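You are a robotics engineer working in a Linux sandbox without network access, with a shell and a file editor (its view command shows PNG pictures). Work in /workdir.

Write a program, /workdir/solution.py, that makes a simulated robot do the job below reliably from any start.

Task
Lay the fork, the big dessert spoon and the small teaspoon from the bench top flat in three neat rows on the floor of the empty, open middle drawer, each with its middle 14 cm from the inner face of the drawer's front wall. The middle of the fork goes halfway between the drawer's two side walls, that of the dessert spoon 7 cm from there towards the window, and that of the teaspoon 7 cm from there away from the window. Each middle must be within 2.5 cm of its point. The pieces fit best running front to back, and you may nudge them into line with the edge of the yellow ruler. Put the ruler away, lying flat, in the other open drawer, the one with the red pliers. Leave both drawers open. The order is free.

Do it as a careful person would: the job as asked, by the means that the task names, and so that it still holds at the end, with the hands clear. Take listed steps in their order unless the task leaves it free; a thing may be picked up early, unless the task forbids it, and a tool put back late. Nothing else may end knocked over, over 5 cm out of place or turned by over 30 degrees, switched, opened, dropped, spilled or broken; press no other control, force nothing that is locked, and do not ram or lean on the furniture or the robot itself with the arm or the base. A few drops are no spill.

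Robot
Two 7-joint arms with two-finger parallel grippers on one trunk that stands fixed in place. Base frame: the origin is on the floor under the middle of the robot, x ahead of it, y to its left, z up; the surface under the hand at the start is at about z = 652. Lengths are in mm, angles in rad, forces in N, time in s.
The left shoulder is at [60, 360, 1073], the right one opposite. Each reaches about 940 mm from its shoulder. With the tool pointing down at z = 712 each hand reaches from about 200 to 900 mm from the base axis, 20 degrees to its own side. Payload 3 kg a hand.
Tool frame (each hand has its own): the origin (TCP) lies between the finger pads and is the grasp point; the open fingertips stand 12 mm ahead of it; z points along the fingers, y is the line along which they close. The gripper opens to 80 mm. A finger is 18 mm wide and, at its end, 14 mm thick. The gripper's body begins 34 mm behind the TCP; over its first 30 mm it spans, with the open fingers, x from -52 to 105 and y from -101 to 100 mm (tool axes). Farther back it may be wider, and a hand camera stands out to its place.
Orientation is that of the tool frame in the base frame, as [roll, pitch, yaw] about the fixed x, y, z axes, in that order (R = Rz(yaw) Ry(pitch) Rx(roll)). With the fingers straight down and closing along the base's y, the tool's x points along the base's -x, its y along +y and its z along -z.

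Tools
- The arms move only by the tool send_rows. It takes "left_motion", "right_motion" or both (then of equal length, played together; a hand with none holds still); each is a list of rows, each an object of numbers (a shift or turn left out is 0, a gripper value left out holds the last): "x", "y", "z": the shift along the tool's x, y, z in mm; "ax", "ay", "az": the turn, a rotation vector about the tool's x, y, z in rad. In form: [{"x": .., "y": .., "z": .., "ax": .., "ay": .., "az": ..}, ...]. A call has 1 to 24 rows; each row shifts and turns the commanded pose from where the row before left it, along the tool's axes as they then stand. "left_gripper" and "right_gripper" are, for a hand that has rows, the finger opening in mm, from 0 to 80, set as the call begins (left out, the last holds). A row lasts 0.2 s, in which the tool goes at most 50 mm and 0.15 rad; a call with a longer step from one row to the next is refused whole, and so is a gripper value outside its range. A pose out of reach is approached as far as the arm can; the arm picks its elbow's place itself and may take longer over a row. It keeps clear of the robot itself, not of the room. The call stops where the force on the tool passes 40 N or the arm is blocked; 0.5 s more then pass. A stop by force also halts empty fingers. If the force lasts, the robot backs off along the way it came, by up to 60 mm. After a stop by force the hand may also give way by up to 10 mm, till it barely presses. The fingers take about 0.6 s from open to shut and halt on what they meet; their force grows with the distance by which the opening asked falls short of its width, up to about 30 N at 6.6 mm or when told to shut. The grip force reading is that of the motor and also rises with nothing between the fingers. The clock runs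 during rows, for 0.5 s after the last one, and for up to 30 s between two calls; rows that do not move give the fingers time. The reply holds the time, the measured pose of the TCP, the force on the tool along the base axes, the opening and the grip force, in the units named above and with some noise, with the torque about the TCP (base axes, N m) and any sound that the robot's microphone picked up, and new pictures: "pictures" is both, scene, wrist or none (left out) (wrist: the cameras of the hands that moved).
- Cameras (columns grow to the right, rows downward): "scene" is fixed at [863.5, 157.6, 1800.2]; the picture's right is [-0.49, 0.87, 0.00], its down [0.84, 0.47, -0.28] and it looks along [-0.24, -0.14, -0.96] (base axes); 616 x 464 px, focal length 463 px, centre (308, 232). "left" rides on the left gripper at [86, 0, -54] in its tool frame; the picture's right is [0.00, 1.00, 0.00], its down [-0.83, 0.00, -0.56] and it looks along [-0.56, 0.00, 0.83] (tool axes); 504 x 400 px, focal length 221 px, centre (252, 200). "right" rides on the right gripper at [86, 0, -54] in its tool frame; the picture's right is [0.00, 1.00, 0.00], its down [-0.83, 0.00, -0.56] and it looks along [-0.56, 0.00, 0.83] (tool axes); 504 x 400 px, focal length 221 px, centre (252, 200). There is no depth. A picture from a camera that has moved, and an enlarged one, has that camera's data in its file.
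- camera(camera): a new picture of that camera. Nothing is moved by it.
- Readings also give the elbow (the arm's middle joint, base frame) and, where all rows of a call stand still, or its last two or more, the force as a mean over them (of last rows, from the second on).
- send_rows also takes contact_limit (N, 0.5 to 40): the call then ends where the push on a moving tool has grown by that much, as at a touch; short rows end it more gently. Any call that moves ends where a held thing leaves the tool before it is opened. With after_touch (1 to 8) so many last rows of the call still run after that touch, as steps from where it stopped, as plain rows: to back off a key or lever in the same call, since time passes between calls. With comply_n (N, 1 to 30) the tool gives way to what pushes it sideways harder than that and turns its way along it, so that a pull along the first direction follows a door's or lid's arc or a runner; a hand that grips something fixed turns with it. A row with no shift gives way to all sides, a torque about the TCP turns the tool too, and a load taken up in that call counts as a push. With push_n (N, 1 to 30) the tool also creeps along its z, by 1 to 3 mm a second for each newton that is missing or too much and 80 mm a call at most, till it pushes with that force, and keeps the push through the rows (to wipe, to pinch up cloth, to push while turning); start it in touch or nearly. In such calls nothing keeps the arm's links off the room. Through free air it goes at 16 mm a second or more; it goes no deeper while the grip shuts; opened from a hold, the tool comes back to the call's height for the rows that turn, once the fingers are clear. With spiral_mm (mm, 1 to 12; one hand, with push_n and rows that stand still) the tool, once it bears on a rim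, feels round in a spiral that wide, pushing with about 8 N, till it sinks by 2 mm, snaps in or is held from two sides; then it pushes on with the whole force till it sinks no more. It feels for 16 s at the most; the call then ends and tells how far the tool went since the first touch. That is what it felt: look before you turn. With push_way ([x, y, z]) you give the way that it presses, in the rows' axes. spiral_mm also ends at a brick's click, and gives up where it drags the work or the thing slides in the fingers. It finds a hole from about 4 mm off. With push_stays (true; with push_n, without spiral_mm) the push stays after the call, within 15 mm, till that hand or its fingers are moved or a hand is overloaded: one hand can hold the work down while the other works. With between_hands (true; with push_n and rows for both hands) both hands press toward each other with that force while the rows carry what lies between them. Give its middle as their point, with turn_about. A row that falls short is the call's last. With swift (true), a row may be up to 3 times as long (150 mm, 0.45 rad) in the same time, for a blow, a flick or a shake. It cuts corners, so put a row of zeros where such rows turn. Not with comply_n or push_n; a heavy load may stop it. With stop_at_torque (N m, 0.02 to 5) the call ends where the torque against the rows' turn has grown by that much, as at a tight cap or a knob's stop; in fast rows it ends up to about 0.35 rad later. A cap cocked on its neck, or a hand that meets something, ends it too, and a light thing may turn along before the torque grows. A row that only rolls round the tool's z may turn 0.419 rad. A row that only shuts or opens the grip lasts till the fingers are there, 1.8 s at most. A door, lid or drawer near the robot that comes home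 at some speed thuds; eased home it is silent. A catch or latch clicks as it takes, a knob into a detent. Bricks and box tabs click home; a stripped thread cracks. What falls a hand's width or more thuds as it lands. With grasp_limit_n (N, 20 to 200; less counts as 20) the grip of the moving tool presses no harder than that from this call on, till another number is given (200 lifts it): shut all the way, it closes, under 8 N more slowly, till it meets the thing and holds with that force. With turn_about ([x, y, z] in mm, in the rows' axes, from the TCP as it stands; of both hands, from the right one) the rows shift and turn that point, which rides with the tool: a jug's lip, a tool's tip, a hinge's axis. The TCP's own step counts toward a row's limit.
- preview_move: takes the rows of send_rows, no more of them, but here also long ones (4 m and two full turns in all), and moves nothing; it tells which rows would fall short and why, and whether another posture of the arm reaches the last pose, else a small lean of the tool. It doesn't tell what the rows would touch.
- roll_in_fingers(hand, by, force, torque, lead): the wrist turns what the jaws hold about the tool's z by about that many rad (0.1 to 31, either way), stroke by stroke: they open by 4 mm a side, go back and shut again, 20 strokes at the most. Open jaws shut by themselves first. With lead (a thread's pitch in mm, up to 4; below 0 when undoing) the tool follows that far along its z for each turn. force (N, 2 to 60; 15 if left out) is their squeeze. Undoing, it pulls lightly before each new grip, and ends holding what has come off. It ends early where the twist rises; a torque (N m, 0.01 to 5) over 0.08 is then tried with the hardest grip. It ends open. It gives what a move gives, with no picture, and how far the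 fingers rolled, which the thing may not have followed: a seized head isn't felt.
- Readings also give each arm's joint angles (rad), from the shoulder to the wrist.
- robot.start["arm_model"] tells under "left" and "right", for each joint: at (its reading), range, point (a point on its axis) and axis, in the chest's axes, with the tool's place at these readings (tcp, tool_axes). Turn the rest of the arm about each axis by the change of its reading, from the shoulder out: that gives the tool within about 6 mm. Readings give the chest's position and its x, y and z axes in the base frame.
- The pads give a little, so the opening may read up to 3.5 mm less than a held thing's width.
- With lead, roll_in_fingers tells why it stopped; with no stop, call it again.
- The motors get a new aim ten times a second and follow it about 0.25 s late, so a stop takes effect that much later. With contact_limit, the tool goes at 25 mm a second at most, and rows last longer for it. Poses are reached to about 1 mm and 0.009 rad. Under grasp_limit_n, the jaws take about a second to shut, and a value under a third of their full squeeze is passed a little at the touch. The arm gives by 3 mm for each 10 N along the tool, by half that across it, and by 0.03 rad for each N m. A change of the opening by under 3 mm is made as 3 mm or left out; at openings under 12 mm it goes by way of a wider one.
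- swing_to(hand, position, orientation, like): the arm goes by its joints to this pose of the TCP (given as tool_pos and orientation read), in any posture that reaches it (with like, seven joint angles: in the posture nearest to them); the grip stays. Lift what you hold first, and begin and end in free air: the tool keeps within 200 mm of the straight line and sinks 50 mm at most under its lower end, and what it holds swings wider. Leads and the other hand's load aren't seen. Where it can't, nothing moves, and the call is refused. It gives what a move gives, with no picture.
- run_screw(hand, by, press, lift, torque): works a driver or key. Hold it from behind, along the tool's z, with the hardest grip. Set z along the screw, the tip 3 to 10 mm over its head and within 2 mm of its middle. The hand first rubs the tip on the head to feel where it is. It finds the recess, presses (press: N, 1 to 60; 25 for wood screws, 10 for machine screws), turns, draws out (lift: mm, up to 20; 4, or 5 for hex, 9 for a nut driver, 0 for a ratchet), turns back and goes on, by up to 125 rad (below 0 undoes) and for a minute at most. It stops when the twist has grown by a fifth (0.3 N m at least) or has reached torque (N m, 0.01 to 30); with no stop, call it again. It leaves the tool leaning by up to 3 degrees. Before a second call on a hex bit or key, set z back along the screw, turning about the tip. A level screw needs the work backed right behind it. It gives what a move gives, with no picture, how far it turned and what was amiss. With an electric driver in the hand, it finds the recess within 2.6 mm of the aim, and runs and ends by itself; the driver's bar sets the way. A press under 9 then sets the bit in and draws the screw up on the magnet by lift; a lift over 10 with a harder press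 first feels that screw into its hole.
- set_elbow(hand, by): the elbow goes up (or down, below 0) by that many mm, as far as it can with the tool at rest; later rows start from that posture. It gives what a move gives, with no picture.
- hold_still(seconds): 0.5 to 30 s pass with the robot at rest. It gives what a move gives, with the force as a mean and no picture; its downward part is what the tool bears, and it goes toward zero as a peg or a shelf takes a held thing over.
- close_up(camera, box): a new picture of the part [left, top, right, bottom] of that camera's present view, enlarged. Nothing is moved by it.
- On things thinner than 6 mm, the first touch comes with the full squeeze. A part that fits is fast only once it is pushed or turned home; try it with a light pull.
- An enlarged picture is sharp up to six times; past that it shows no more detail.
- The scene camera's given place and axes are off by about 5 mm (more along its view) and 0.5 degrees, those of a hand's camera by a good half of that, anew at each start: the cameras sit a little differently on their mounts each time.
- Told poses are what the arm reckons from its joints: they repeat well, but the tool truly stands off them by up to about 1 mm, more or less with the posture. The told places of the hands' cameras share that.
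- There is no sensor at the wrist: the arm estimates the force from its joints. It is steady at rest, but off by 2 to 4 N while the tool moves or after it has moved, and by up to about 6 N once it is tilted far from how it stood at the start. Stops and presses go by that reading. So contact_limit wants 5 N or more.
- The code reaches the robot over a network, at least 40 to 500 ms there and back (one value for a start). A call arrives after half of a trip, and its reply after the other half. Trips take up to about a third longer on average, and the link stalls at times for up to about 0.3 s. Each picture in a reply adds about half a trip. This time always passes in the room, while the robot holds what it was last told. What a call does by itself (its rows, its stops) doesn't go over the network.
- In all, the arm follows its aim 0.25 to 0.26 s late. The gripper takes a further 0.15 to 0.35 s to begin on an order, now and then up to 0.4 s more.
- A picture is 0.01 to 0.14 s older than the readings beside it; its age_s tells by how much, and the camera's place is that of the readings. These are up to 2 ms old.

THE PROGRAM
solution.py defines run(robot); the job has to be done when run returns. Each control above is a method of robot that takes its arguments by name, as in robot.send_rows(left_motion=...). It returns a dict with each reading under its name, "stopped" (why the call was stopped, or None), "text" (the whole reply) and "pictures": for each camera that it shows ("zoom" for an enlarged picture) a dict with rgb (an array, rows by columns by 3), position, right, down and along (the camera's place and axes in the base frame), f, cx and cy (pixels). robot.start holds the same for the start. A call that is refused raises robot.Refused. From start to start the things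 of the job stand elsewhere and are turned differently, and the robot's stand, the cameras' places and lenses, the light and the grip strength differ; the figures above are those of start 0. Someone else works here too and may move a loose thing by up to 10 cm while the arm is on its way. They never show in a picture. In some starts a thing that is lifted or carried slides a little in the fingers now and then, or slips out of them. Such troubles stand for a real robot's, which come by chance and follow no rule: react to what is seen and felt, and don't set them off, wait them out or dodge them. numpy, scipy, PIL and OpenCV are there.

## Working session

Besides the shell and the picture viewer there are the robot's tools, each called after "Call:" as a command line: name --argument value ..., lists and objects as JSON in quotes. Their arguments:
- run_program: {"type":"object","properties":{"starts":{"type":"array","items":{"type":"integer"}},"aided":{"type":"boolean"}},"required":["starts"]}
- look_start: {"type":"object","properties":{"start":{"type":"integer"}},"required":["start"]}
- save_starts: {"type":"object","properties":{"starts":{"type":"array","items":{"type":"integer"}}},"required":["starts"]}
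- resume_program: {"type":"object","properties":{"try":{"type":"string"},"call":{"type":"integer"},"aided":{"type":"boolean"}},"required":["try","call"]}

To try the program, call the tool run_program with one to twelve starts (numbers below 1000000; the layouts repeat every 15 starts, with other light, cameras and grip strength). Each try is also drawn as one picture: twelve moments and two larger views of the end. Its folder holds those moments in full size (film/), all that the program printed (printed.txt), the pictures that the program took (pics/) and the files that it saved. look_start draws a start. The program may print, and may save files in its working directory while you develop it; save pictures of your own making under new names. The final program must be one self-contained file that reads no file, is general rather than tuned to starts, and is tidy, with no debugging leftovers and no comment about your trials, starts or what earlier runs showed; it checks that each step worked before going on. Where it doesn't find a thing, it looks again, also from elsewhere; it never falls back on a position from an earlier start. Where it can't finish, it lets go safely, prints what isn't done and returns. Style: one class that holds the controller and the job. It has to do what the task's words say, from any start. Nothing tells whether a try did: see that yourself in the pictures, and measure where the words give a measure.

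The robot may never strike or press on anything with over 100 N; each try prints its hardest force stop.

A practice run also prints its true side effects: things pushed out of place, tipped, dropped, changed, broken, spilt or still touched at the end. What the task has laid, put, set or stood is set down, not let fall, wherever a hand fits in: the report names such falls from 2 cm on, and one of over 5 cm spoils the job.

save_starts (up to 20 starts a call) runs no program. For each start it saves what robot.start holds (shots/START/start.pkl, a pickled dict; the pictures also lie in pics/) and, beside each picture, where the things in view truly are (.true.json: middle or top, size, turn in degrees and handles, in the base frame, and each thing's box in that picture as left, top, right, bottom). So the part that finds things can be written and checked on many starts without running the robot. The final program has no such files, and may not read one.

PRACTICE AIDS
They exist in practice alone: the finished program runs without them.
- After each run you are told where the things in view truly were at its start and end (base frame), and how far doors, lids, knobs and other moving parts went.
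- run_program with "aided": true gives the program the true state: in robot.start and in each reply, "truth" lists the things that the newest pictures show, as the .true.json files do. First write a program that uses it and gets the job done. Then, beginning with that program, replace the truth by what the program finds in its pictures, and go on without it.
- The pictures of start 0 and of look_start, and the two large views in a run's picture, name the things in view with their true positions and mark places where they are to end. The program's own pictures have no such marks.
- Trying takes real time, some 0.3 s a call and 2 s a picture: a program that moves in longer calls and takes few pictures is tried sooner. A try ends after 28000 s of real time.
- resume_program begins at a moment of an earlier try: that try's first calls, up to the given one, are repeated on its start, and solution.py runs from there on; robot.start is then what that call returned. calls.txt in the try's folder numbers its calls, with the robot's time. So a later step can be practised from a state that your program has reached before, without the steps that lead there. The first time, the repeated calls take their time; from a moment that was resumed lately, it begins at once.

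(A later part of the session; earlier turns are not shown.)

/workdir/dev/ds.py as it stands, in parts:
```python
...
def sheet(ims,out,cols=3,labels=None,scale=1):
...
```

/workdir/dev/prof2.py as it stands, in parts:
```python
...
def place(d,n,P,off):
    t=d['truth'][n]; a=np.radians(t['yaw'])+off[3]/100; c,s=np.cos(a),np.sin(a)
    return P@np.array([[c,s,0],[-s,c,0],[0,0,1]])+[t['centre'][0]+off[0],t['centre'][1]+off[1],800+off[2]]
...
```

Call:
run_program --starts '[62,234,226,274,286,284,269,212,202,245,253,203]'

```text
start 62: the program ran to its end; ended at 213 s after 121 calls; force stops 0; side effects: none; picture: runs/038_start62/film.png
truly, at the start (base frame, mm): fork middle [780.0, 180.0, 811.0], turned -10.0 degrees; silverware drawer inside top [540.0, 200.0, 652.0], turned -90.0 degrees; dessert spoon middle [799.0, 270.0, 809.0], turned 15.0 degrees; teaspoon middle [780.0, 70.0, 807.0], turned -20.0 degrees; ruler middle [756.0, -223.0, 801.0], turned 74.0 degrees; tool drawer inside top [540.0, -265.0, 652.0], turned -90.0 degrees; tool drawer middle [525.0, -265.0, 674.0], slid to 330.0 (shut 0.0, open 330.0); pliers middle [437.0, -172.0, 660.0], turned -86.0 degrees; silverware drawer middle [525.0, 200.0, 674.0], slid to 330.0 (shut 0.0, open 330.0)
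truly, at the end (base frame, mm): fork middle [525.0, 195.0, 663.0], turned 0.0 degrees; silverware drawer inside top [540.0, 200.0, 652.0], turned -90.0 degrees; dessert spoon middle [523.0, 265.0, 661.0], turned -1.0 degrees; teaspoon middle [526.0, 125.0, 659.0], turned -1.0 degrees; ruler middle [521.0, -267.0, 653.0], turned 90.0 degrees; tool drawer inside top [540.0, -265.0, 652.0], turned -90.0 degrees; wall lamp switch middle [520.0, -605.0, 1125.0], turned to 25.0 degrees (shut -25.0, open 25.0); tool drawer middle [525.0, -265.0, 674.0], slid to 330.0 (shut 0.0, open 330.0); silverware drawer middle [525.0, 200.0, 674.0], slid to 330.0 (shut 0.0, open 330.0); pliers middle [437.0, -172.0, 660.0], turned -86.0 degrees; punch pin middle [900.0, -460.0, 873.0], slid to 0.0 (shut 0.0, open 16.0); punch lever middle [925.0, -460.0, 1048.0], turned to -0.0 degrees (shut 0.0, open 80.0)
truly, parts that move: tool drawer slides from 0 (shut) to 330 (open) mm: 330 at the start, 330 to 330 on the way, 330 at the end; silverware drawer slides from 0 (shut) to 330 (open) mm: 330 at the start, 330 to 330 on the way, 330 at the end; wall lamp switch turns from -25 (shut) to 25 (open) degrees: 25 at the start, 25 to 25 on the way, 25 at the end; punch pin slides from 0 (shut) to 16 (open) mm: 0 at the start, 0 to 0 on the way, 0 at the end; punch lever turns from 0 (shut) to 80 (open) degrees: -0 at the start, -0 to -0 on the way, -0 at the end; silver blank length turns from 0 (shut) to 75 (open) degrees: 0 at the start, 0 to 0 on the way, 0 at the end; silver blank length turns from 0 (shut) to 75 (open) degrees: 0 at the start, 0 to 0 on the way, 0 at the end; silver blank length turns from 0 (shut) to 75 (open) degrees: 0 at the start, 0 to 0 on the way, 0 at the end

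start 234: the program ran to its end; ended at 167 s after 100 calls; force stops 0; side effects: none; picture: runs/038_start234/film.png
truly, at the start (base frame, mm): fork middle [738.0, 140.0, 811.0], turned -10.0 degrees; silverware drawer inside top [490.0, 150.0, 652.0], turned -90.0 degrees; dessert spoon middle [759.0, 263.0, 809.0], turned 15.0 degrees; teaspoon middle [699.0, 26.0, 807.0], turned -20.0 degrees; ruler middle [705.0, -179.0, 801.0], turned -60.0 degrees; tool drawer inside top [490.0, -315.0, 652.0], turned -90.0 degrees; punch lever middle [875.0, -510.0, 1048.0], turned to -0.0 degrees (shut 0.0, open 80.0); blue masking tape roll middle [994.0, -192.0, 816.0], turned -90.0 degrees; steel dish middle [989.0, -201.0, 814.0], turned -90.0 degrees; punch pin middle [850.0, -510.0, 873.0], slid to 0.0 (shut 0.0, open 16.0); silverware drawer middle [475.0, 150.0, 674.0], slid to 330.0 (shut 0.0, open 330.0); tool drawer middle [475.0, -315.0, 674.0], slid to 330.0 (shut 0.0, open 330.0)
truly, at the end (base frame, mm): fork middle [472.0, 143.0, 663.0], turned 0.0 degrees; silverware drawer inside top [490.0, 150.0, 652.0], turned -90.0 degrees; dessert spoon middle [471.0, 212.0, 661.0], turned -1.0 degrees; teaspoon middle [469.0, 73.0, 659.0], turned 0.0 degrees; ruler middle [467.0, -312.0, 653.0], turned 90.0 degrees; tool drawer inside top [490.0, -315.0, 652.0], turned -90.0 degrees; tool drawer middle [475.0, -315.0, 674.0], slid to 330.0 (shut 0.0, open 330.0); silverware drawer middle [475.0, 150.0, 674.0], slid to 330.0 (shut 0.0, open 330.0); pliers middle [387.0, -222.0, 660.0], turned -86.0 degrees; punch pin middle [850.0, -510.0, 873.0], slid to 0.0 (shut 0.0, open 16.0); punch lever middle [875.0, -510.0, 1048.0], turned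 to -0.0 degrees (shut 0.0, open 80.0)
truly, parts that move: punch lever turns from 0 (shut) to 80 (open) degrees: -0 at the start, -0 to -0 on the way, -0 at the end; punch pin slides from 0 (shut) to 16 (open) mm: 0 at the start, 0 to 0 on the way, 0 at the end; silverware drawer slides from 0 (shut) to 330 (open) mm: 330 at the start, 330 to 330 on the way, 330 at the end; tool drawer slides from 0 (shut) to 330 (open) mm: 330 at the start, 330 to 330 on the way, 330 at the end; silver blank length turns from 0 (shut) to 75 (open) degrees: 0 at the start, 0 to 0 on the way, 0 at the end; stock drawer slides from 0 (shut) to 330 (open) mm: 0 at the start, 0 to 0 on the way, 0 at the end

start 226: the program ran to its end; ended at 227 s after 108 calls; force stops 0; side effects: ruler was dropped, not set down; ruler was let fall 17 cm into its place; picture: runs/038_start226/film.png
truly, at the start (base frame, mm): fork middle [783.0, 161.0, 811.0], turned -10.0 degrees; silverware drawer inside top [540.0, 200.0, 652.0], turned -90.0 degrees; dessert spoon middle [800.0, 280.0, 809.0], turned 15.0 degrees; teaspoon middle [790.0, 60.0, 807.0], turned -20.0 degrees; ruler middle [798.0, -165.0, 801.0], turned -130.0 degrees; tool drawer inside top [540.0, -265.0, 652.0], turned -90.0 degrees; silverware drawer middle [525.0, 200.0, 674.0], slid to 330.0 (shut 0.0, open 330.0); tool drawer middle [525.0, -265.0, 674.0], slid to 330.0 (shut 0.0, open 330.0); punch lever middle [925.0, -460.0, 1048.0], turned to -0.0 degrees (shut 0.0, open 80.0); pliers middle [437.0, -172.0, 660.0], turned -86.0 degrees
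truly, at the end (base frame, mm): fork middle [520.0, 197.0, 663.0], turned 0.0 degrees; silverware drawer inside top [540.0, 200.0, 652.0], turned -90.0 degrees; dessert spoon middle [520.0, 266.0, 661.0], turned -1.0 degrees; teaspoon middle [519.0, 126.0, 659.0], turned 0.0 degrees; ruler middle [519.0, -268.0, 653.0], turned -90.0 degrees; tool drawer inside top [540.0, -265.0, 652.0], turned -90.0 degrees; tool drawer middle [525.0, -265.0, 674.0], slid to 330.0 (shut 0.0, open 330.0); silverware drawer middle [525.0, 200.0, 674.0], slid to 330.0 (shut 0.0, open 330.0); pliers middle [437.0, -172.0, 660.0], turned -86.0 degrees; punch pin middle [900.0, -460.0, 873.0], slid to 0.0 (shut 0.0, open 16.0); punch lever middle [925.0, -460.0, 1048.0], turned to -0.0 degrees (shut 0.0, open 80.0)
truly, parts that move: silverware drawer slides from 0 (shut) to 330 (open) mm: 330 at the start, 330 to 330 on the way, 330 at the end; tool drawer slides from 0 (shut) to 330 (open) mm: 330 at the start, 330 to 330 on the way, 330 at the end; punch lever turns from 0 (shut) to 80 (open) degrees: -0 at the start, -0 to -0 on the way, -0 at the end; punch pin slides from 0 (shut) to 16 (open) mm: 0 at the start, 0 to 0 on the way, 0 at the end; silver blank length turns from 0 (shut) to 75 (open) degrees: 0 at the start, 0 to 0 on the way, 0 at the end; silver blank length turns from 0 (shut) to 75 (open) degrees: 0 at the start, 0 to 0 on the way, 0 at the end; silver blank length turns from 0 (shut) to 75 (open) degrees: 0 at the start, 0 to 0 on the way, 0 at the end; silver blank length turns from 0 (shut) to 75 (open) degrees: 0 at the start, 0 to 0 on the way, 0 at the end

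start 274: the program ran to its end; ended at 176 s after 101 calls; force stops 0; side effects: none; picture: runs/038_start274/film.png
truly, at the start (base frame, mm): fork middle [786.0, 202.0, 811.0], turned -10.0 degrees; silverware drawer inside top [540.0, 200.0, 652.0], turned -90.0 degrees; dessert spoon middle [780.0, 300.0, 809.0], turned 15.0 degrees; teaspoon middle [730.0, 93.0, 807.0], turned -20.0 degrees; ruler middle [750.0, -127.0, 801.0], turned -145.0 degrees; tool drawer inside top [540.0, -265.0, 652.0], turned -90.0 degrees; silverware drawer middle [525.0, 200.0, 674.0], slid to 330.0 (shut 0.0, open 330.0); tool drawer middle [525.0, -265.0, 674.0], slid to 330.0 (shut 0.0, open 330.0)
truly, at the end (base frame, mm): fork middle [523.0, 201.0, 663.0], turned 0.0 degrees; silverware drawer inside top [540.0, 200.0, 652.0], turned -90.0 degrees; dessert spoon middle [522.0, 270.0, 661.0], turned -3.0 degrees; teaspoon middle [524.0, 130.0, 659.0], turned 0.0 degrees; ruler middle [519.0, -261.0, 653.0], turned -90.0 degrees; tool drawer inside top [540.0, -265.0, 652.0], turned -90.0 degrees; tool drawer middle [525.0, -265.0, 674.0], slid to 330.0 (shut 0.0, open 330.0); silverware drawer middle [525.0, 200.0, 674.0], slid to 330.0 (shut 0.0, open 330.0); pliers middle [437.0, -172.0, 660.0], turned -86.0 degrees; punch pin middle [900.0, -460.0, 873.0], slid to 0.0 (shut 0.0, open 16.0); punch lever middle [925.0, -460.0, 1048.0], turned to -0.0 degrees (shut 0.0, open 80.0)
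truly, parts that move: silverware drawer slides from 0 (shut) to 330 (open) mm: 330 at the start, 330 to 330 on the way, 330 at the end; tool drawer slides from 0 (shut) to 330 (open) mm: 330 at the start, 330 to 330 on the way, 330 at the end; silver blank length turns from 0 (shut) to 75 (open) degrees: 0 at the start, 0 to 0 on the way, 0 at the end; silver blank length turns from 0 (shut) to 75 (open) degrees: 0 at the start, 0 to 0 on the way, 0 at the end; silver blank length turns from 0 (shut) to 75 (open) degrees: 0 at the start, 0 to 0 on the way, 0 at the end; silver blank length turns from 0 (shut) to 75 (open) degrees: 0 at the start, 0 to 0 on the way, 0 at the end; silver blank length turns from 0 (shut) to 75 (open) degrees: 0 at the start, 0 to 0 on the way, 0 at the end; punch lever turns from 0 (shut) to 80 (open) degrees: -0 at the start, -0 to -0 on the way, -0 at the end

start 286: the program ran to its end; ended at 156 s after 95 calls; force stops 0; side effects: none; picture: runs/038_start286/film.png
truly, at the start (base frame, mm): fork middle [783.0, 161.0, 811.0], turned -10.0 degrees; silverware drawer inside top [540.0, 200.0, 652.0], turned -90.0 degrees; dessert spoon middle [800.0, 280.0, 809.0], turned 15.0 degrees; teaspoon middle [790.0, 60.0, 807.0], turned -20.0 degrees; ruler middle [798.0, -165.0, 801.0], turned -130.0 degrees; tool drawer inside top [540.0, -265.0, 652.0], turned -90.0 degrees; tool drawer middle [525.0, -265.0, 674.0], slid to 330.0 (shut 0.0, open 330.0); pliers middle [437.0, -171.0, 660.0], turned -86.0 degrees; silverware drawer middle [525.0, 200.0, 674.0], slid to 330.0 (shut 0.0, open 330.0)
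truly, at the end (base frame, mm): fork middle [516.0, 196.0, 663.0], turned 0.0 degrees; silverware drawer inside top [540.0, 200.0, 652.0], turned -90.0 degrees; dessert spoon middle [523.0, 266.0, 661.0], turned -1.0 degrees; teaspoon middle [521.0, 126.0, 659.0], turned 0.0 degrees; ruler middle [518.0, -261.0, 653.0], turned -90.0 degrees; tool drawer inside top [540.0, -265.0, 652.0], turned -90.0 degrees; tool drawer middle [525.0, -265.0, 674.0], slid to 330.0 (shut 0.0, open 330.0); silverware drawer middle [525.0, 200.0, 674.0], slid to 330.0 (shut 0.0, open 330.0); pliers middle [437.0, -171.0, 660.0], turned -86.0 degrees; punch pin middle [900.0, -460.0, 873.0], slid to 0.0 (shut 0.0, open 16.0)
truly, parts that move: tool drawer slides from 0 (shut) to 330 (open) mm: 330 at the start, 330 to 330 on the way, 330 at the end; silverware drawer slides from 0 (shut) to 330 (open) mm: 330 at the start, 330 to 330 on the way, 330 at the end; punch lever turns from 0 (shut) to 80 (open) degrees: -0 at the start, -0 to -0 on the way, -0 at the end; silver blank length turns from 0 (shut) to 75 (open) degrees: 0 at the start, 0 to 0 on the way, 0 at the end; punch pin slides from 0 (shut) to 16 (open) mm: 0 at the start, 0 to 0 on the way, 0 at the end

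start 284: the program ran to its end; ended at 158 s after 96 calls; force stops 0; side effects: none; picture: runs/038_start284/film.png
truly, at the start (base frame, mm): fork middle [718.0, 143.0, 811.0], turned -10.0 degrees; silverware drawer inside top [490.0, 150.0, 652.0], turned -90.0 degrees; dessert spoon middle [757.0, 245.0, 809.0], turned 15.0 degrees; teaspoon middle [706.0, 10.0, 807.0], turned -20.0 degrees; ruler middle [659.0, -239.0, 801.0], turned 95.0 degrees; tool drawer inside top [490.0, -315.0, 652.0], turned -90.0 degrees; tool drawer middle [475.0, -315.0, 674.0], slid to 330.0 (shut 0.0, open 330.0); small letter stamp middle [915.0, 253.0, 803.0], turned -96.0 degrees; small letter stamp middle [920.0, 221.0, 803.0], turned -82.0 degrees; punch lever middle [875.0, -510.0, 1048.0], turned to -0.0 degrees (shut 0.0, open 80.0); punch pin middle [850.0, -510.0, 873.0], slid to 0.0 (shut 0.0, open 16.0); steel dish middle [989.0, -201.0, 814.0], turned -90.0 degrees; blue masking tape roll middle [994.0, -192.0, 816.0], turned -90.0 degrees; finished cuff bracelet middle [902.0, 450.0, 803.0], turned -10.0 degrees; pliers middle [387.0, -222.0, 660.0], turned -86.0 degrees; heart stamp middle [945.0, 193.0, 803.0], turned -87.0 degrees
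truly, at the end (base frame, mm): fork middle [473.0, 145.0, 663.0], turned 0.0 degrees; silverware drawer inside top [490.0, 150.0, 652.0], turned -90.0 degrees; dessert spoon middle [469.0, 215.0, 661.0], turned 1.0 degrees; teaspoon middle [469.0, 75.0, 659.0], turned 0.0 degrees; ruler middle [469.0, -323.0, 653.0], turned 89.0 degrees; tool drawer inside top [490.0, -315.0, 652.0], turned -90.0 degrees; tool drawer middle [475.0, -315.0, 674.0], slid to 330.0 (shut 0.0, open 330.0); silverware drawer middle [475.0, 150.0, 674.0], slid to 330.0 (shut 0.0, open 330.0); pliers middle [387.0, -222.0, 660.0], turned -86.0 degrees; punch pin middle [850.0, -510.0, 873.0], slid to 0.0 (shut 0.0, open 16.0); punch lever middle [875.0, -510.0, 1048.0], turned to -0.0 degrees (shut 0.0, open 80.0)
truly, parts that move: tool drawer slides from 0 (shut) to 330 (open) mm: 330 at the start, 330 to 330 on the way, 330 at the end; punch lever turns from 0 (shut) to 80 (open) degrees: -0 at the start, -0 to -0 on the way, -0 at the end; punch pin slides from 0 (shut) to 16 (open) mm: 0 at the start, 0 to 0 on the way, 0 at the end; silverware drawer slides from 0 (shut) to 330 (open) mm: 330 at the start, 330 to 330 on the way, 330 at the end; silver blank length turns from 0 (shut) to 75 (open) degrees: 0 at the start, 0 to 0 on the way, 0 at the end; silver blank length turns from 0 (shut) to 75 (open) degrees: 0 at the start, 0 to 0 on the way, 0 at the end; silver blank length turns from 0 (shut) to 75 (open) degrees: 0 at the start, 0 to 0 on the way, 0 at the end

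start 269: the program ran to its end; ended at 166 s after 100 calls; force stops 0; side effects: none; picture: runs/038_start269/film.png
truly, at the start (base frame, mm): fork middle [718.0, 143.0, 811.0], turned -10.0 degrees; silverware drawer inside top [490.0, 150.0, 652.0], turned -90.0 degrees; dessert spoon middle [757.0, 245.0, 809.0], turned 15.0 degrees; teaspoon middle [706.0, 10.0, 807.0], turned -20.0 degrees; ruler middle [659.0, -239.0, 801.0], turned 95.0 degrees; tool drawer inside top [490.0, -315.0, 652.0], turned -90.0 degrees; tool drawer middle [475.0, -315.0, 674.0], slid to 330.0 (shut 0.0, open 330.0); pliers middle [387.0, -222.0, 660.0], turned -86.0 degrees
truly, at the end (base frame, mm): fork middle [477.0, 146.0, 663.0], turned 0.0 degrees; silverware drawer inside top [490.0, 150.0, 652.0], turned -90.0 degrees; dessert spoon middle [474.0, 216.0, 661.0], turned 0.0 degrees; teaspoon middle [474.0, 76.0, 659.0], turned 0.0 degrees; ruler middle [466.0, -312.0, 653.0], turned -90.0 degrees; tool drawer inside top [490.0, -315.0, 652.0], turned -90.0 degrees; tool drawer middle [475.0, -315.0, 674.0], slid to 330.0 (shut 0.0, open 330.0); silverware drawer middle [475.0, 150.0, 674.0], slid to 330.0 (shut 0.0, open 330.0); pliers middle [387.0, -222.0, 660.0], turned -86.0 degrees; punch pin middle [850.0, -510.0, 873.0], slid to 0.0 (shut 0.0, open 16.0); punch lever middle [875.0, -510.0, 1048.0], turned to -0.0 degrees (shut 0.0, open 80.0)
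truly, parts that move: tool drawer slides from 0 (shut) to 330 (open) mm: 330 at the start, 330 to 330 on the way, 330 at the end; silverware drawer slides from 0 (shut) to 330 (open) mm: 330 at the start, 330 to 330 on the way, 330 at the end; silver blank length turns from 0 (shut) to 75 (open) degrees: 0 at the start, 0 to 0 on the way, 0 at the end; silver blank length turns from 0 (shut) to 75 (open) degrees: 0 at the start, 0 to 0 on the way, 0 at the end; silver blank length turns from 0 (shut) to 75 (open) degrees: 0 at the start, 0 to 0 on the way, 0 at the end; silver blank length turns from 0 (shut) to 75 (open) degrees: 0 at the start, 0 to 0 on the way, 0 at the end; silver blank length turns from 0 (shut) to 75 (open) degrees: 0 at the start, 0 to 0 on the way, 0 at the end; punch pin slides from 0 (shut) to 16 (open) mm: 0 at the start, 0 to 0 on the way, 0 at the end

start 212: the program ran to its end; ended at 172 s after 101 calls; force stops 0; side effects: none; picture: runs/038_start212/film.png
truly, at the start (base frame, mm): fork middle [780.0, 180.0, 811.0], turned -10.0 degrees; silverware drawer inside top [540.0, 200.0, 652.0], turned -90.0 degrees; dessert spoon middle [799.0, 270.0, 809.0], turned 15.0 degrees; teaspoon middle [780.0, 70.0, 807.0], turned -20.0 degrees; ruler middle [756.0, -223.0, 801.0], turned 74.0 degrees; tool drawer inside top [540.0, -265.0, 652.0], turned -90.0 degrees; silverware drawer middle [525.0, 200.0, 674.0], slid to 330.0 (shut 0.0, open 330.0); tool drawer middle [525.0, -265.0, 674.0], slid to 330.0 (shut 0.0, open 330.0); pliers middle [437.0, -172.0, 660.0], turned -86.0 degrees
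truly, at the end (base frame, mm): fork middle [520.0, 196.0, 663.0], turned 0.0 degrees; silverware drawer inside top [540.0, 200.0, 652.0], turned -90.0 degrees; dessert spoon middle [517.0, 267.0, 661.0], turned 1.0 degrees; teaspoon middle [517.0, 127.0, 659.0], turned 0.0 degrees; ruler middle [518.0, -260.0, 653.0], turned 90.0 degrees; tool drawer inside top [540.0, -265.0, 652.0], turned -90.0 degrees; tool drawer middle [525.0, -265.0, 674.0], slid to 330.0 (shut 0.0, open 330.0); silverware drawer middle [525.0, 200.0, 674.0], slid to 330.0 (shut 0.0, open 330.0); pliers middle [437.0, -172.0, 660.0], turned -86.0 degrees; punch pin middle [900.0, -460.0, 873.0], slid to 0.0 (shut 0.0, open 16.0); punch lever middle [925.0, -460.0, 1048.0], turned to -0.0 degrees (shut 0.0, open 80.0)
truly, parts that move: silverware drawer slides from 0 (shut) to 330 (open) mm: 330 at the start, 330 to 330 on the way, 330 at the end; tool drawer slides from 0 (shut) to 330 (open) mm: 330 at the start, 330 to 330 on the way, 330 at the end; punch lever turns from 0 (shut) to 80 (open) degrees: -0 at the start, -0 to -0 on the way, -0 at the end; silver blank length turns from 0 (shut) to 75 (open) degrees: 0 at the start, 0 to 0 on the way, 0 at the end; silver blank length turns from 0 (shut) to 75 (open) degrees: 0 at the start, 0 to 0 on the way, 0 at the end; silver blank length turns from 0 (shut) to 75 (open) degrees: 0 at the start, 0 to 0 on the way, 0 at the end; silver blank length turns from 0 (shut) to 75 (open) degrees: 0 at the start, 0 to 0 on the way, 0 at the end; silver blank length turns from 0 (shut) to 75 (open) degrees: 0 at the start, 0 to 0 on the way, 0 at the end

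start 202: the program ran to its end; ended at 155 s after 96 calls; force stops 0; side effects: none; picture: runs/038_start202/film.png
truly, at the start (base frame, mm): fork middle [766.0, 174.0, 811.0], turned -10.0 degrees; silverware drawer inside top [540.0, 200.0, 652.0], turned -90.0 degrees; dessert spoon middle [780.0, 300.0, 809.0], turned 15.0 degrees; teaspoon middle [734.0, 68.0, 807.0], turned -20.0 degrees; ruler middle [764.0, -230.0, 801.0], turned -53.0 degrees; tool drawer inside top [540.0, -265.0, 652.0], turned -90.0 degrees; silverware drawer middle [525.0, 200.0, 674.0], slid to 330.0 (shut 0.0, open 330.0); punch lever middle [925.0, -460.0, 1048.0], turned to -0.0 degrees (shut 0.0, open 80.0); punch pin middle [900.0, -460.0, 873.0], slid to 0.0 (shut 0.0, open 16.0)
truly, at the end (base frame, mm): fork middle [527.0, 199.0, 663.0], turned 0.0 degrees; silverware drawer inside top [540.0, 200.0, 652.0], turned -90.0 degrees; dessert spoon middle [522.0, 269.0, 661.0], turned 1.0 degrees; teaspoon middle [521.0, 129.0, 659.0], turned 0.0 degrees; ruler middle [520.0, -267.0, 653.0], turned -91.0 degrees; tool drawer inside top [540.0, -265.0, 652.0], turned -90.0 degrees; tool drawer middle [525.0, -265.0, 674.0], slid to 330.0 (shut 0.0, open 330.0); silverware drawer middle [525.0, 200.0, 674.0], slid to 330.0 (shut 0.0, open 330.0); pliers middle [437.0, -172.0, 660.0], turned -86.0 degrees; punch pin middle [900.0, -460.0, 873.0], slid to 0.0 (shut 0.0, open 16.0); punch lever middle [925.0, -460.0, 1048.0], turned to -0.0 degrees (shut 0.0, open 80.0)
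truly, parts that move: silverware drawer slides from 0 (shut) to 330 (open) mm: 330 at the start, 330 to 330 on the way, 330 at the end; punch lever turns from 0 (shut) to 80 (open) degrees: -0 at the start, -0 to -0 on the way, -0 at the end; punch pin slides from 0 (shut) to 16 (open) mm: 0 at the start, 0 to 0 on the way, 0 at the end; tool drawer slides from 0 (shut) to 330 (open) mm: 330 at the start, 330 to 330 on the way, 330 at the end

start 245: the program ran to its end; ended at 177 s after 108 calls; force stops 0; side effects: none; picture: runs/038_start245/film.png
truly, at the start (base frame, mm): fork middle [761.0, 264.0, 811.0], turned -10.0 degrees; silverware drawer inside top [540.0, 250.0, 652.0], turned -90.0 degrees; dessert spoon middle [780.0, 350.0, 809.0], turned 15.0 degrees; teaspoon middle [788.0, 145.0, 807.0], turned -20.0 degrees; ruler middle [737.0, -169.0, 801.0], turned 136.0 degrees; tool drawer inside top [540.0, -215.0, 652.0], turned -90.0 degrees; tool drawer middle [525.0, -215.0, 674.0], slid to 330.0 (shut 0.0, open 330.0); pliers middle [437.0, -122.0, 660.0], turned -86.0 degrees; silverware drawer middle [525.0, 250.0, 674.0], slid to 330.0 (shut 0.0, open 330.0)
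truly, at the end (base frame, mm): fork middle [521.0, 251.0, 654.0], turned 0.0 degrees; silverware drawer inside top [540.0, 250.0, 652.0], turned -90.0 degrees; dessert spoon middle [526.0, 321.0, 661.0], turned -1.0 degrees; teaspoon middle [523.0, 181.0, 659.0], turned 0.0 degrees; ruler middle [519.0, -221.0, 653.0], turned 89.0 degrees; tool drawer inside top [540.0, -215.0, 652.0], turned -90.0 degrees; tool drawer middle [525.0, -215.0, 674.0], slid to 330.0 (shut 0.0, open 330.0); silverware drawer middle [525.0, 250.0, 674.0], slid to 330.0 (shut 0.0, open 330.0); pliers middle [437.0, -122.0, 660.0], turned -86.0 degrees; punch pin middle [900.0, -410.0, 873.0], slid to 0.0 (shut 0.0, open 16.0)
truly, parts that move: tool drawer slides from 0 (shut) to 330 (open) mm: 330 at the start, 330 to 330 on the way, 330 at the end; silverware drawer slides from 0 (shut) to 330 (open) mm: 330 at the start, 330 to 330 on the way, 330 at the end; silver blank length turns from 0 (shut) to 75 (open) degrees: 0 at the start, 0 to 0 on the way, 0 at the end; silver blank length turns from 0 (shut) to 75 (open) degrees: 0 at the start, 0 to 0 on the way, 0 at the end; silver blank length turns from 0 (shut) to 75 (open) degrees: 0 at the start, 0 to 0 on the way, 0 at the end; silver blank length turns from 0 (shut) to 75 (open) degrees: 0 at the start, 0 to 0 on the way, 0 at the end; punch pin slides from 0 (shut) to 16 (open) mm: 0 at the start, 0 to 0 on the way, 0 at the end

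start 253: the program ran to its end; ended at 173 s after 95 calls; force stops 0; side effects: none; picture: runs/038_start253/film.png
truly, at the start (base frame, mm): fork middle [787.0, 251.0, 811.0], turned -10.0 degrees; silverware drawer inside top [540.0, 250.0, 652.0], turned -90.0 degrees; dessert spoon middle [787.0, 368.0, 809.0], turned 15.0 degrees; teaspoon middle [786.0, 158.0, 807.0], turned -20.0 degrees; ruler middle [812.0, -158.0, 801.0], turned 137.0 degrees; tool drawer inside top [540.0, -215.0, 652.0], turned -90.0 degrees; silverware drawer middle [525.0, 250.0, 674.0], slid to 330.0 (shut 0.0, open 330.0); pliers middle [437.0, -121.0, 660.0], turned -86.0 degrees; tool drawer middle [525.0, -215.0, 674.0], slid to 330.0 (shut 0.0, open 330.0)
truly, at the end (base frame, mm): fork middle [528.0, 246.0, 663.0], turned 0.0 degrees; silverware drawer inside top [540.0, 250.0, 652.0], turned -90.0 degrees; dessert spoon middle [524.0, 316.0, 661.0], turned -1.0 degrees; teaspoon middle [520.0, 176.0, 659.0], turned 0.0 degrees; ruler middle [519.0, -216.0, 653.0], turned -91.0 degrees; tool drawer inside top [540.0, -215.0, 652.0], turned -90.0 degrees; wall lamp switch middle [520.0, -555.0, 1125.0], turned to 25.0 degrees (shut -25.0, open 25.0); tool drawer middle [525.0, -215.0, 674.0], slid to 330.0 (shut 0.0, open 330.0); silverware drawer middle [525.0, 250.0, 674.0], slid to 330.0 (shut 0.0, open 330.0); pliers middle [437.0, -121.0, 660.0], turned -86.0 degrees; punch pin middle [900.0, -410.0, 873.0], slid to 0.0 (shut 0.0, open 16.0); punch lever middle [925.0, -410.0, 1048.0], turned to -0.0 degrees (shut 0.0, open 80.0)
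truly, parts that move: silverware drawer slides from 0 (shut) to 330 (open) mm: 330 at the start, 330 to 330 on the way, 330 at the end; tool drawer slides from 0 (shut) to 330 (open) mm: 330 at the start, 330 to 330 on the way, 330 at the end; wall lamp switch turns from -25 (shut) to 25 (open) degrees: 25 at the start, 25 to 25 on the way, 25 at the end; punch pin slides from 0 (shut) to 16 (open) mm: 0 at the start, 0 to 0 on the way, 0 at the end; punch lever turns from 0 (shut) to 80 (open) degrees: -0 at the start, -0 to -0 on the way, -0 at the end

start 203: the program ran to its end; ended at 192 s after 105 calls; force stops 0; side effects: none; picture: runs/038_start203/film.png
truly, at the start (base frame, mm): fork middle [716.0, 184.0, 811.0], turned -10.0 degrees; silverware drawer inside top [490.0, 200.0, 652.0], turned -90.0 degrees; dessert spoon middle [713.0, 315.0, 809.0], turned 15.0 degrees; teaspoon middle [697.0, 93.0, 807.0], turned -20.0 degrees; ruler middle [704.0, -140.0, 801.0], turned -113.0 degrees; tool drawer inside top [490.0, -265.0, 652.0], turned -90.0 degrees; tool drawer middle [475.0, -265.0, 674.0], slid to 330.0 (shut 0.0, open 330.0); small letter stamp middle [915.0, 303.0, 803.0], turned -96.0 degrees; silverware drawer middle [475.0, 200.0, 674.0], slid to 330.0 (shut 0.0, open 330.0); small letter stamp middle [920.0, 271.0, 803.0], turned -82.0 degrees; finished cuff bracelet middle [902.0, 500.0, 803.0], turned -10.0 degrees; heart stamp middle [945.0, 243.0, 803.0], turned -87.0 degrees
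truly, at the end (base frame, mm): fork middle [473.0, 198.0, 663.0], turned 0.0 degrees; silverware drawer inside top [490.0, 200.0, 652.0], turned -90.0 degrees; dessert spoon middle [472.0, 268.0, 661.0], turned 0.0 degrees; teaspoon middle [473.0, 129.0, 659.0], turned 0.0 degrees; ruler middle [471.0, -263.0, 653.0], turned 90.0 degrees; tool drawer inside top [490.0, -265.0, 652.0], turned -90.0 degrees; tool drawer middle [475.0, -265.0, 674.0], slid to 330.0 (shut 0.0, open 330.0); silverware drawer middle [475.0, 200.0, 674.0], slid to 330.0 (shut 0.0, open 330.0); pliers middle [387.0, -172.0, 660.0], turned -86.0 degrees; punch pin middle [850.0, -460.0, 873.0], slid to 0.0 (shut 0.0, open 16.0); punch lever middle [875.0, -460.0, 1048.0], turned to -0.0 degrees (shut 0.0, open 80.0)
truly, parts that move: tool drawer slides from 0 (shut) to 330 (open) mm: 330 at the start, 330 to 330 on the way, 330 at the end; silverware drawer slides from 0 (shut) to 330 (open) mm: 330 at the start, 330 to 330 on the way, 330 at the end; punch lever turns from 0 (shut) to 80 (open) degrees: -0 at the start, -0 to -0 on the way, -0 at the end; punch pin slides from 0 (shut) to 16 (open) mm: 0 at the start, 0 to 0 on the way, 0 at the end; silver blank length turns from 0 (shut) to 75 (open) degrees: 0 at the start, 0 to 0 on the way, 0 at the end; silver blank length turns from 0 (shut) to 75 (open) degrees: 0 at the start, 0 to 0 on the way, 0 at the end; silver blank length turns from 0 (shut) to 75 (open) degrees: 0 at the start, 0 to 0 on the way, 0 at the end; silver blank length turns from 0 (shut) to 75 (open) degrees: 0 at the start, 0 to 0 on the way, 0 at the end
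```

```bash
cd /workdir && python - <<'E'
import cv2,sys,glob
sys.path.insert(0,'dev')
from ds import sheet
a=sorted(glob.glob('runs/038_start226/pics/*_right.png'))[3:]
b=sorted(glob.glob('runs/038_start245/pics/*.png'))[7:]
print([x[-13:] for x in a],[x[-13:] for x in b])
b=[x for x in b if 'right' not in x]
fs=a+b
sheet([cv2.imread(f)[...,::-1] for f in fs],'/tmp/s.png',5,[f[14:17]+' '+f[-13:] for f in fs],scale=0.7)
E
for i in 226 245; do echo == $i; awk '{printf "%s:%s%s ", $1,$2,($4=="send_rows"?"":"*")}' runs/038_start$i/calls.txt; echo; done
```

```text
['080_right.png', '083_right.png', '096_right.png', '099_right.png', '112_right.png', '116_right.png', '131_right.png'] ['/013_left.png', '/016_left.png', '/029_zoom.png', '/033_left.png', '/050_zoom.png', '/052_left.png', '/070_zoom.png', '/073_left.png', '/090_zoom.png', '094_right.png', '096_right.png', '109_right.png', '112_right.png', '129_right.png', '/132_zoom.png']
== 226
1:1.8 2:2.3* 3:4.0 4:4.5* 5:6.6 6:7.1* 7:9.3 8:9.8* 9:14.1 10:16.1 11:16.6* 12:21.0 13:21.5* 14:23.9 15:26.0 16:28.9 17:30.9 18:32.5 19:34.3 20:37.5 21:39.6 22:42.0 23:43.2 24:45.1 25:46.5 26:48.7 27:49.2* 28:53.7 29:54.2* 30:56.3 31:58.5 32:61.1 33:63.1 34:64.8 35:66.6 36:69.8 37:72.0 38:74.6 39:75.8 40:78.0 41:79.4 42:81.6 43:82.1* 44:86.4 45:86.9* 46:89.0 47:91.3 48:94.0 49:96.0 50:97.6 51:99.5 52:102.7 53:104.8 54:107.5 55:108.8 56:110.7 57:112.0 58:114.4 59:115.0* 60:118.2 61:120.6 62:121.1* 63:125.0 64:125.5* 65:127.6 66:129.7 67:132.6 68:134.5 69:135.7 70:139.3 71:140.5 72:142.5 73:143.9 74:146.3 75:146.8* 76:150.3 77:150.8* 78:152.8 79:155.6 80:157.8 81:159.8 82:161.7 83:166.0 84:168.3 85:170.0 86:171.4 87:175.6 88:176.1* 89:184.3 90:188.2 91:188.8* 92:190.9 93:193.1 94:195.7 95:198.1 96:199.7 97:201.2 98:203.5 99:206.2 100:207.5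 101:209.6 102:211.1 103:215.3 104:215.7* 105:220.9 106:222.9 107:223.4* 108:226.8 
== 245
1:1.8 2:1.9* 3:3.3 4:3.4* 5:4.9 6:5.0* 7:6.5 8:6.6* 9:10.3 10:12.1 11:12.2* 12:16.3 13:16.4* 14:18.4 15:20.2 16:22.5 17:24.1 18:25.4 19:26.6 20:28.0 21:29.2 22:30.2 23:31.8 24:31.9* 25:35.7 26:39.2 27:39.3* 28:41.2 29:43.0 30:45.3 31:46.9 32:48.1 33:49.9 34:51.7 35:54.0 36:54.9 37:56.5 38:57.6 39:59.4 40:59.5* 41:63.6 42:63.7* 43:65.7 44:67.5 45:69.8 46:71.4 47:72.6 48:73.8 49:76.7 50:78.5 51:80.8 52:81.6 53:83.0 54:84.1 55:85.9 56:86.0* 57:89.9 58:90.0* 59:91.8 60:93.6 61:96.0 62:97.7 63:98.9 64:100.6 65:103.4 66:105.2 67:107.6 68:108.4 69:110.0 70:111.2 71:113.0 72:113.1* 73:115.9 74:118.0 75:118.1* 76:121.4 77:121.5* 78:123.1 79:124.9 80:127.1 81:128.7 82:129.5 83:132.2 84:133.0 85:134.6 86:135.6 87:137.2 88:137.3* 89:140.2 90:140.3* 91:141.9 92:144.3 93:146.1 94:147.7 95:149.1 96:153.1 97:155.9 98:157.8 99:160.2 100:161.0 101:162.6 102:163.6 103:167.4 104:167.6* 105:172.5 106:174.3 107:174.4* 108:177.3 
```

View /tmp/s.png

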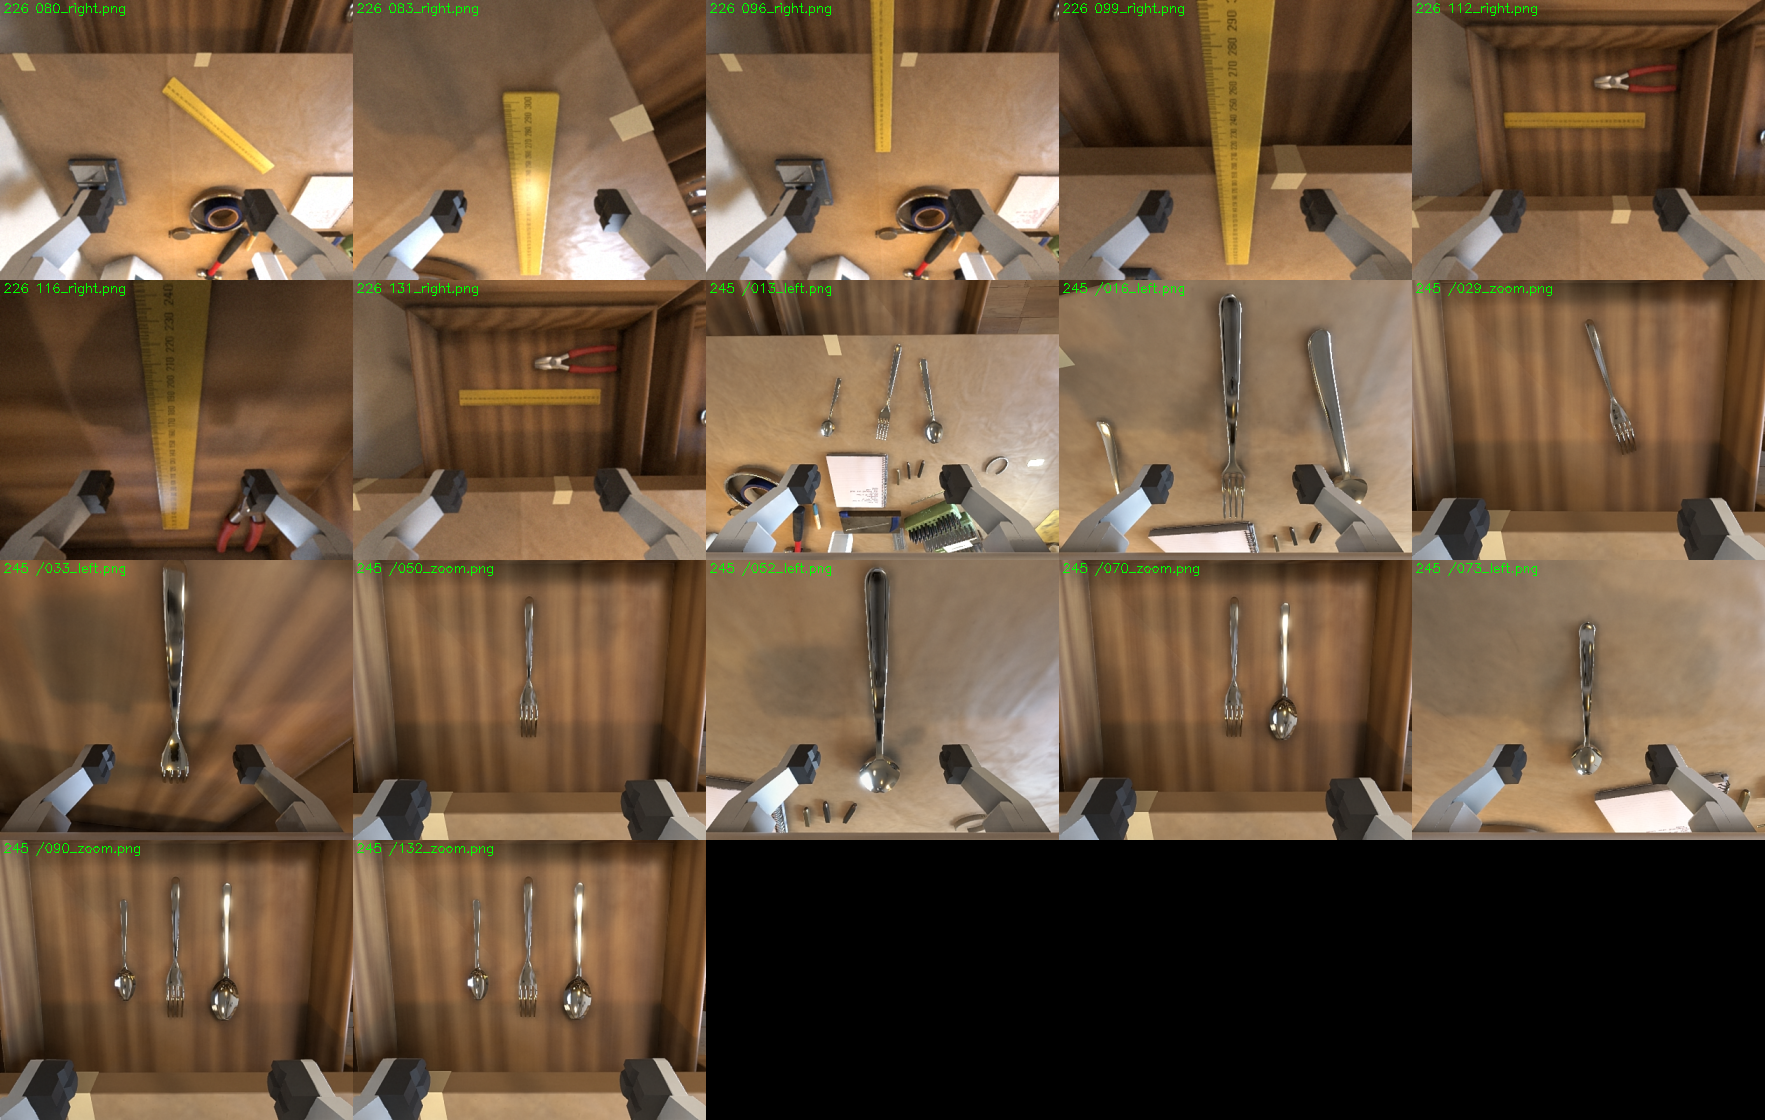

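```bash
cd /workdir && python - <<'E'
s=open('dev/vis.py').read()
if not s.startswith('"""'):
    s='''"""Lays a fork and two spoons in rows in the empty drawer and puts the ruler in the drawer with the pliers.

The hand cameras find the bench, the drawers and the things by fitting their outlines to the pictures. Each thing is
looked at again just before it is pinched, set down by feel, and handled anew until it is seen to lie in its place.
"""
'''+s
    open('dev/vis.py','w').write(s)
E
cat dev/vis.py dev/ctl.py > solution.py && python -c "import solution" && awk 'length>120' solution.py | wc -l; grep -n -i -E "truth|pickle|open\(|debug|trial |start [0-9]" solution.py; grep -c "^class " solution.py; cp solution.py dev/solution_final.py
```

```text
0
1
```

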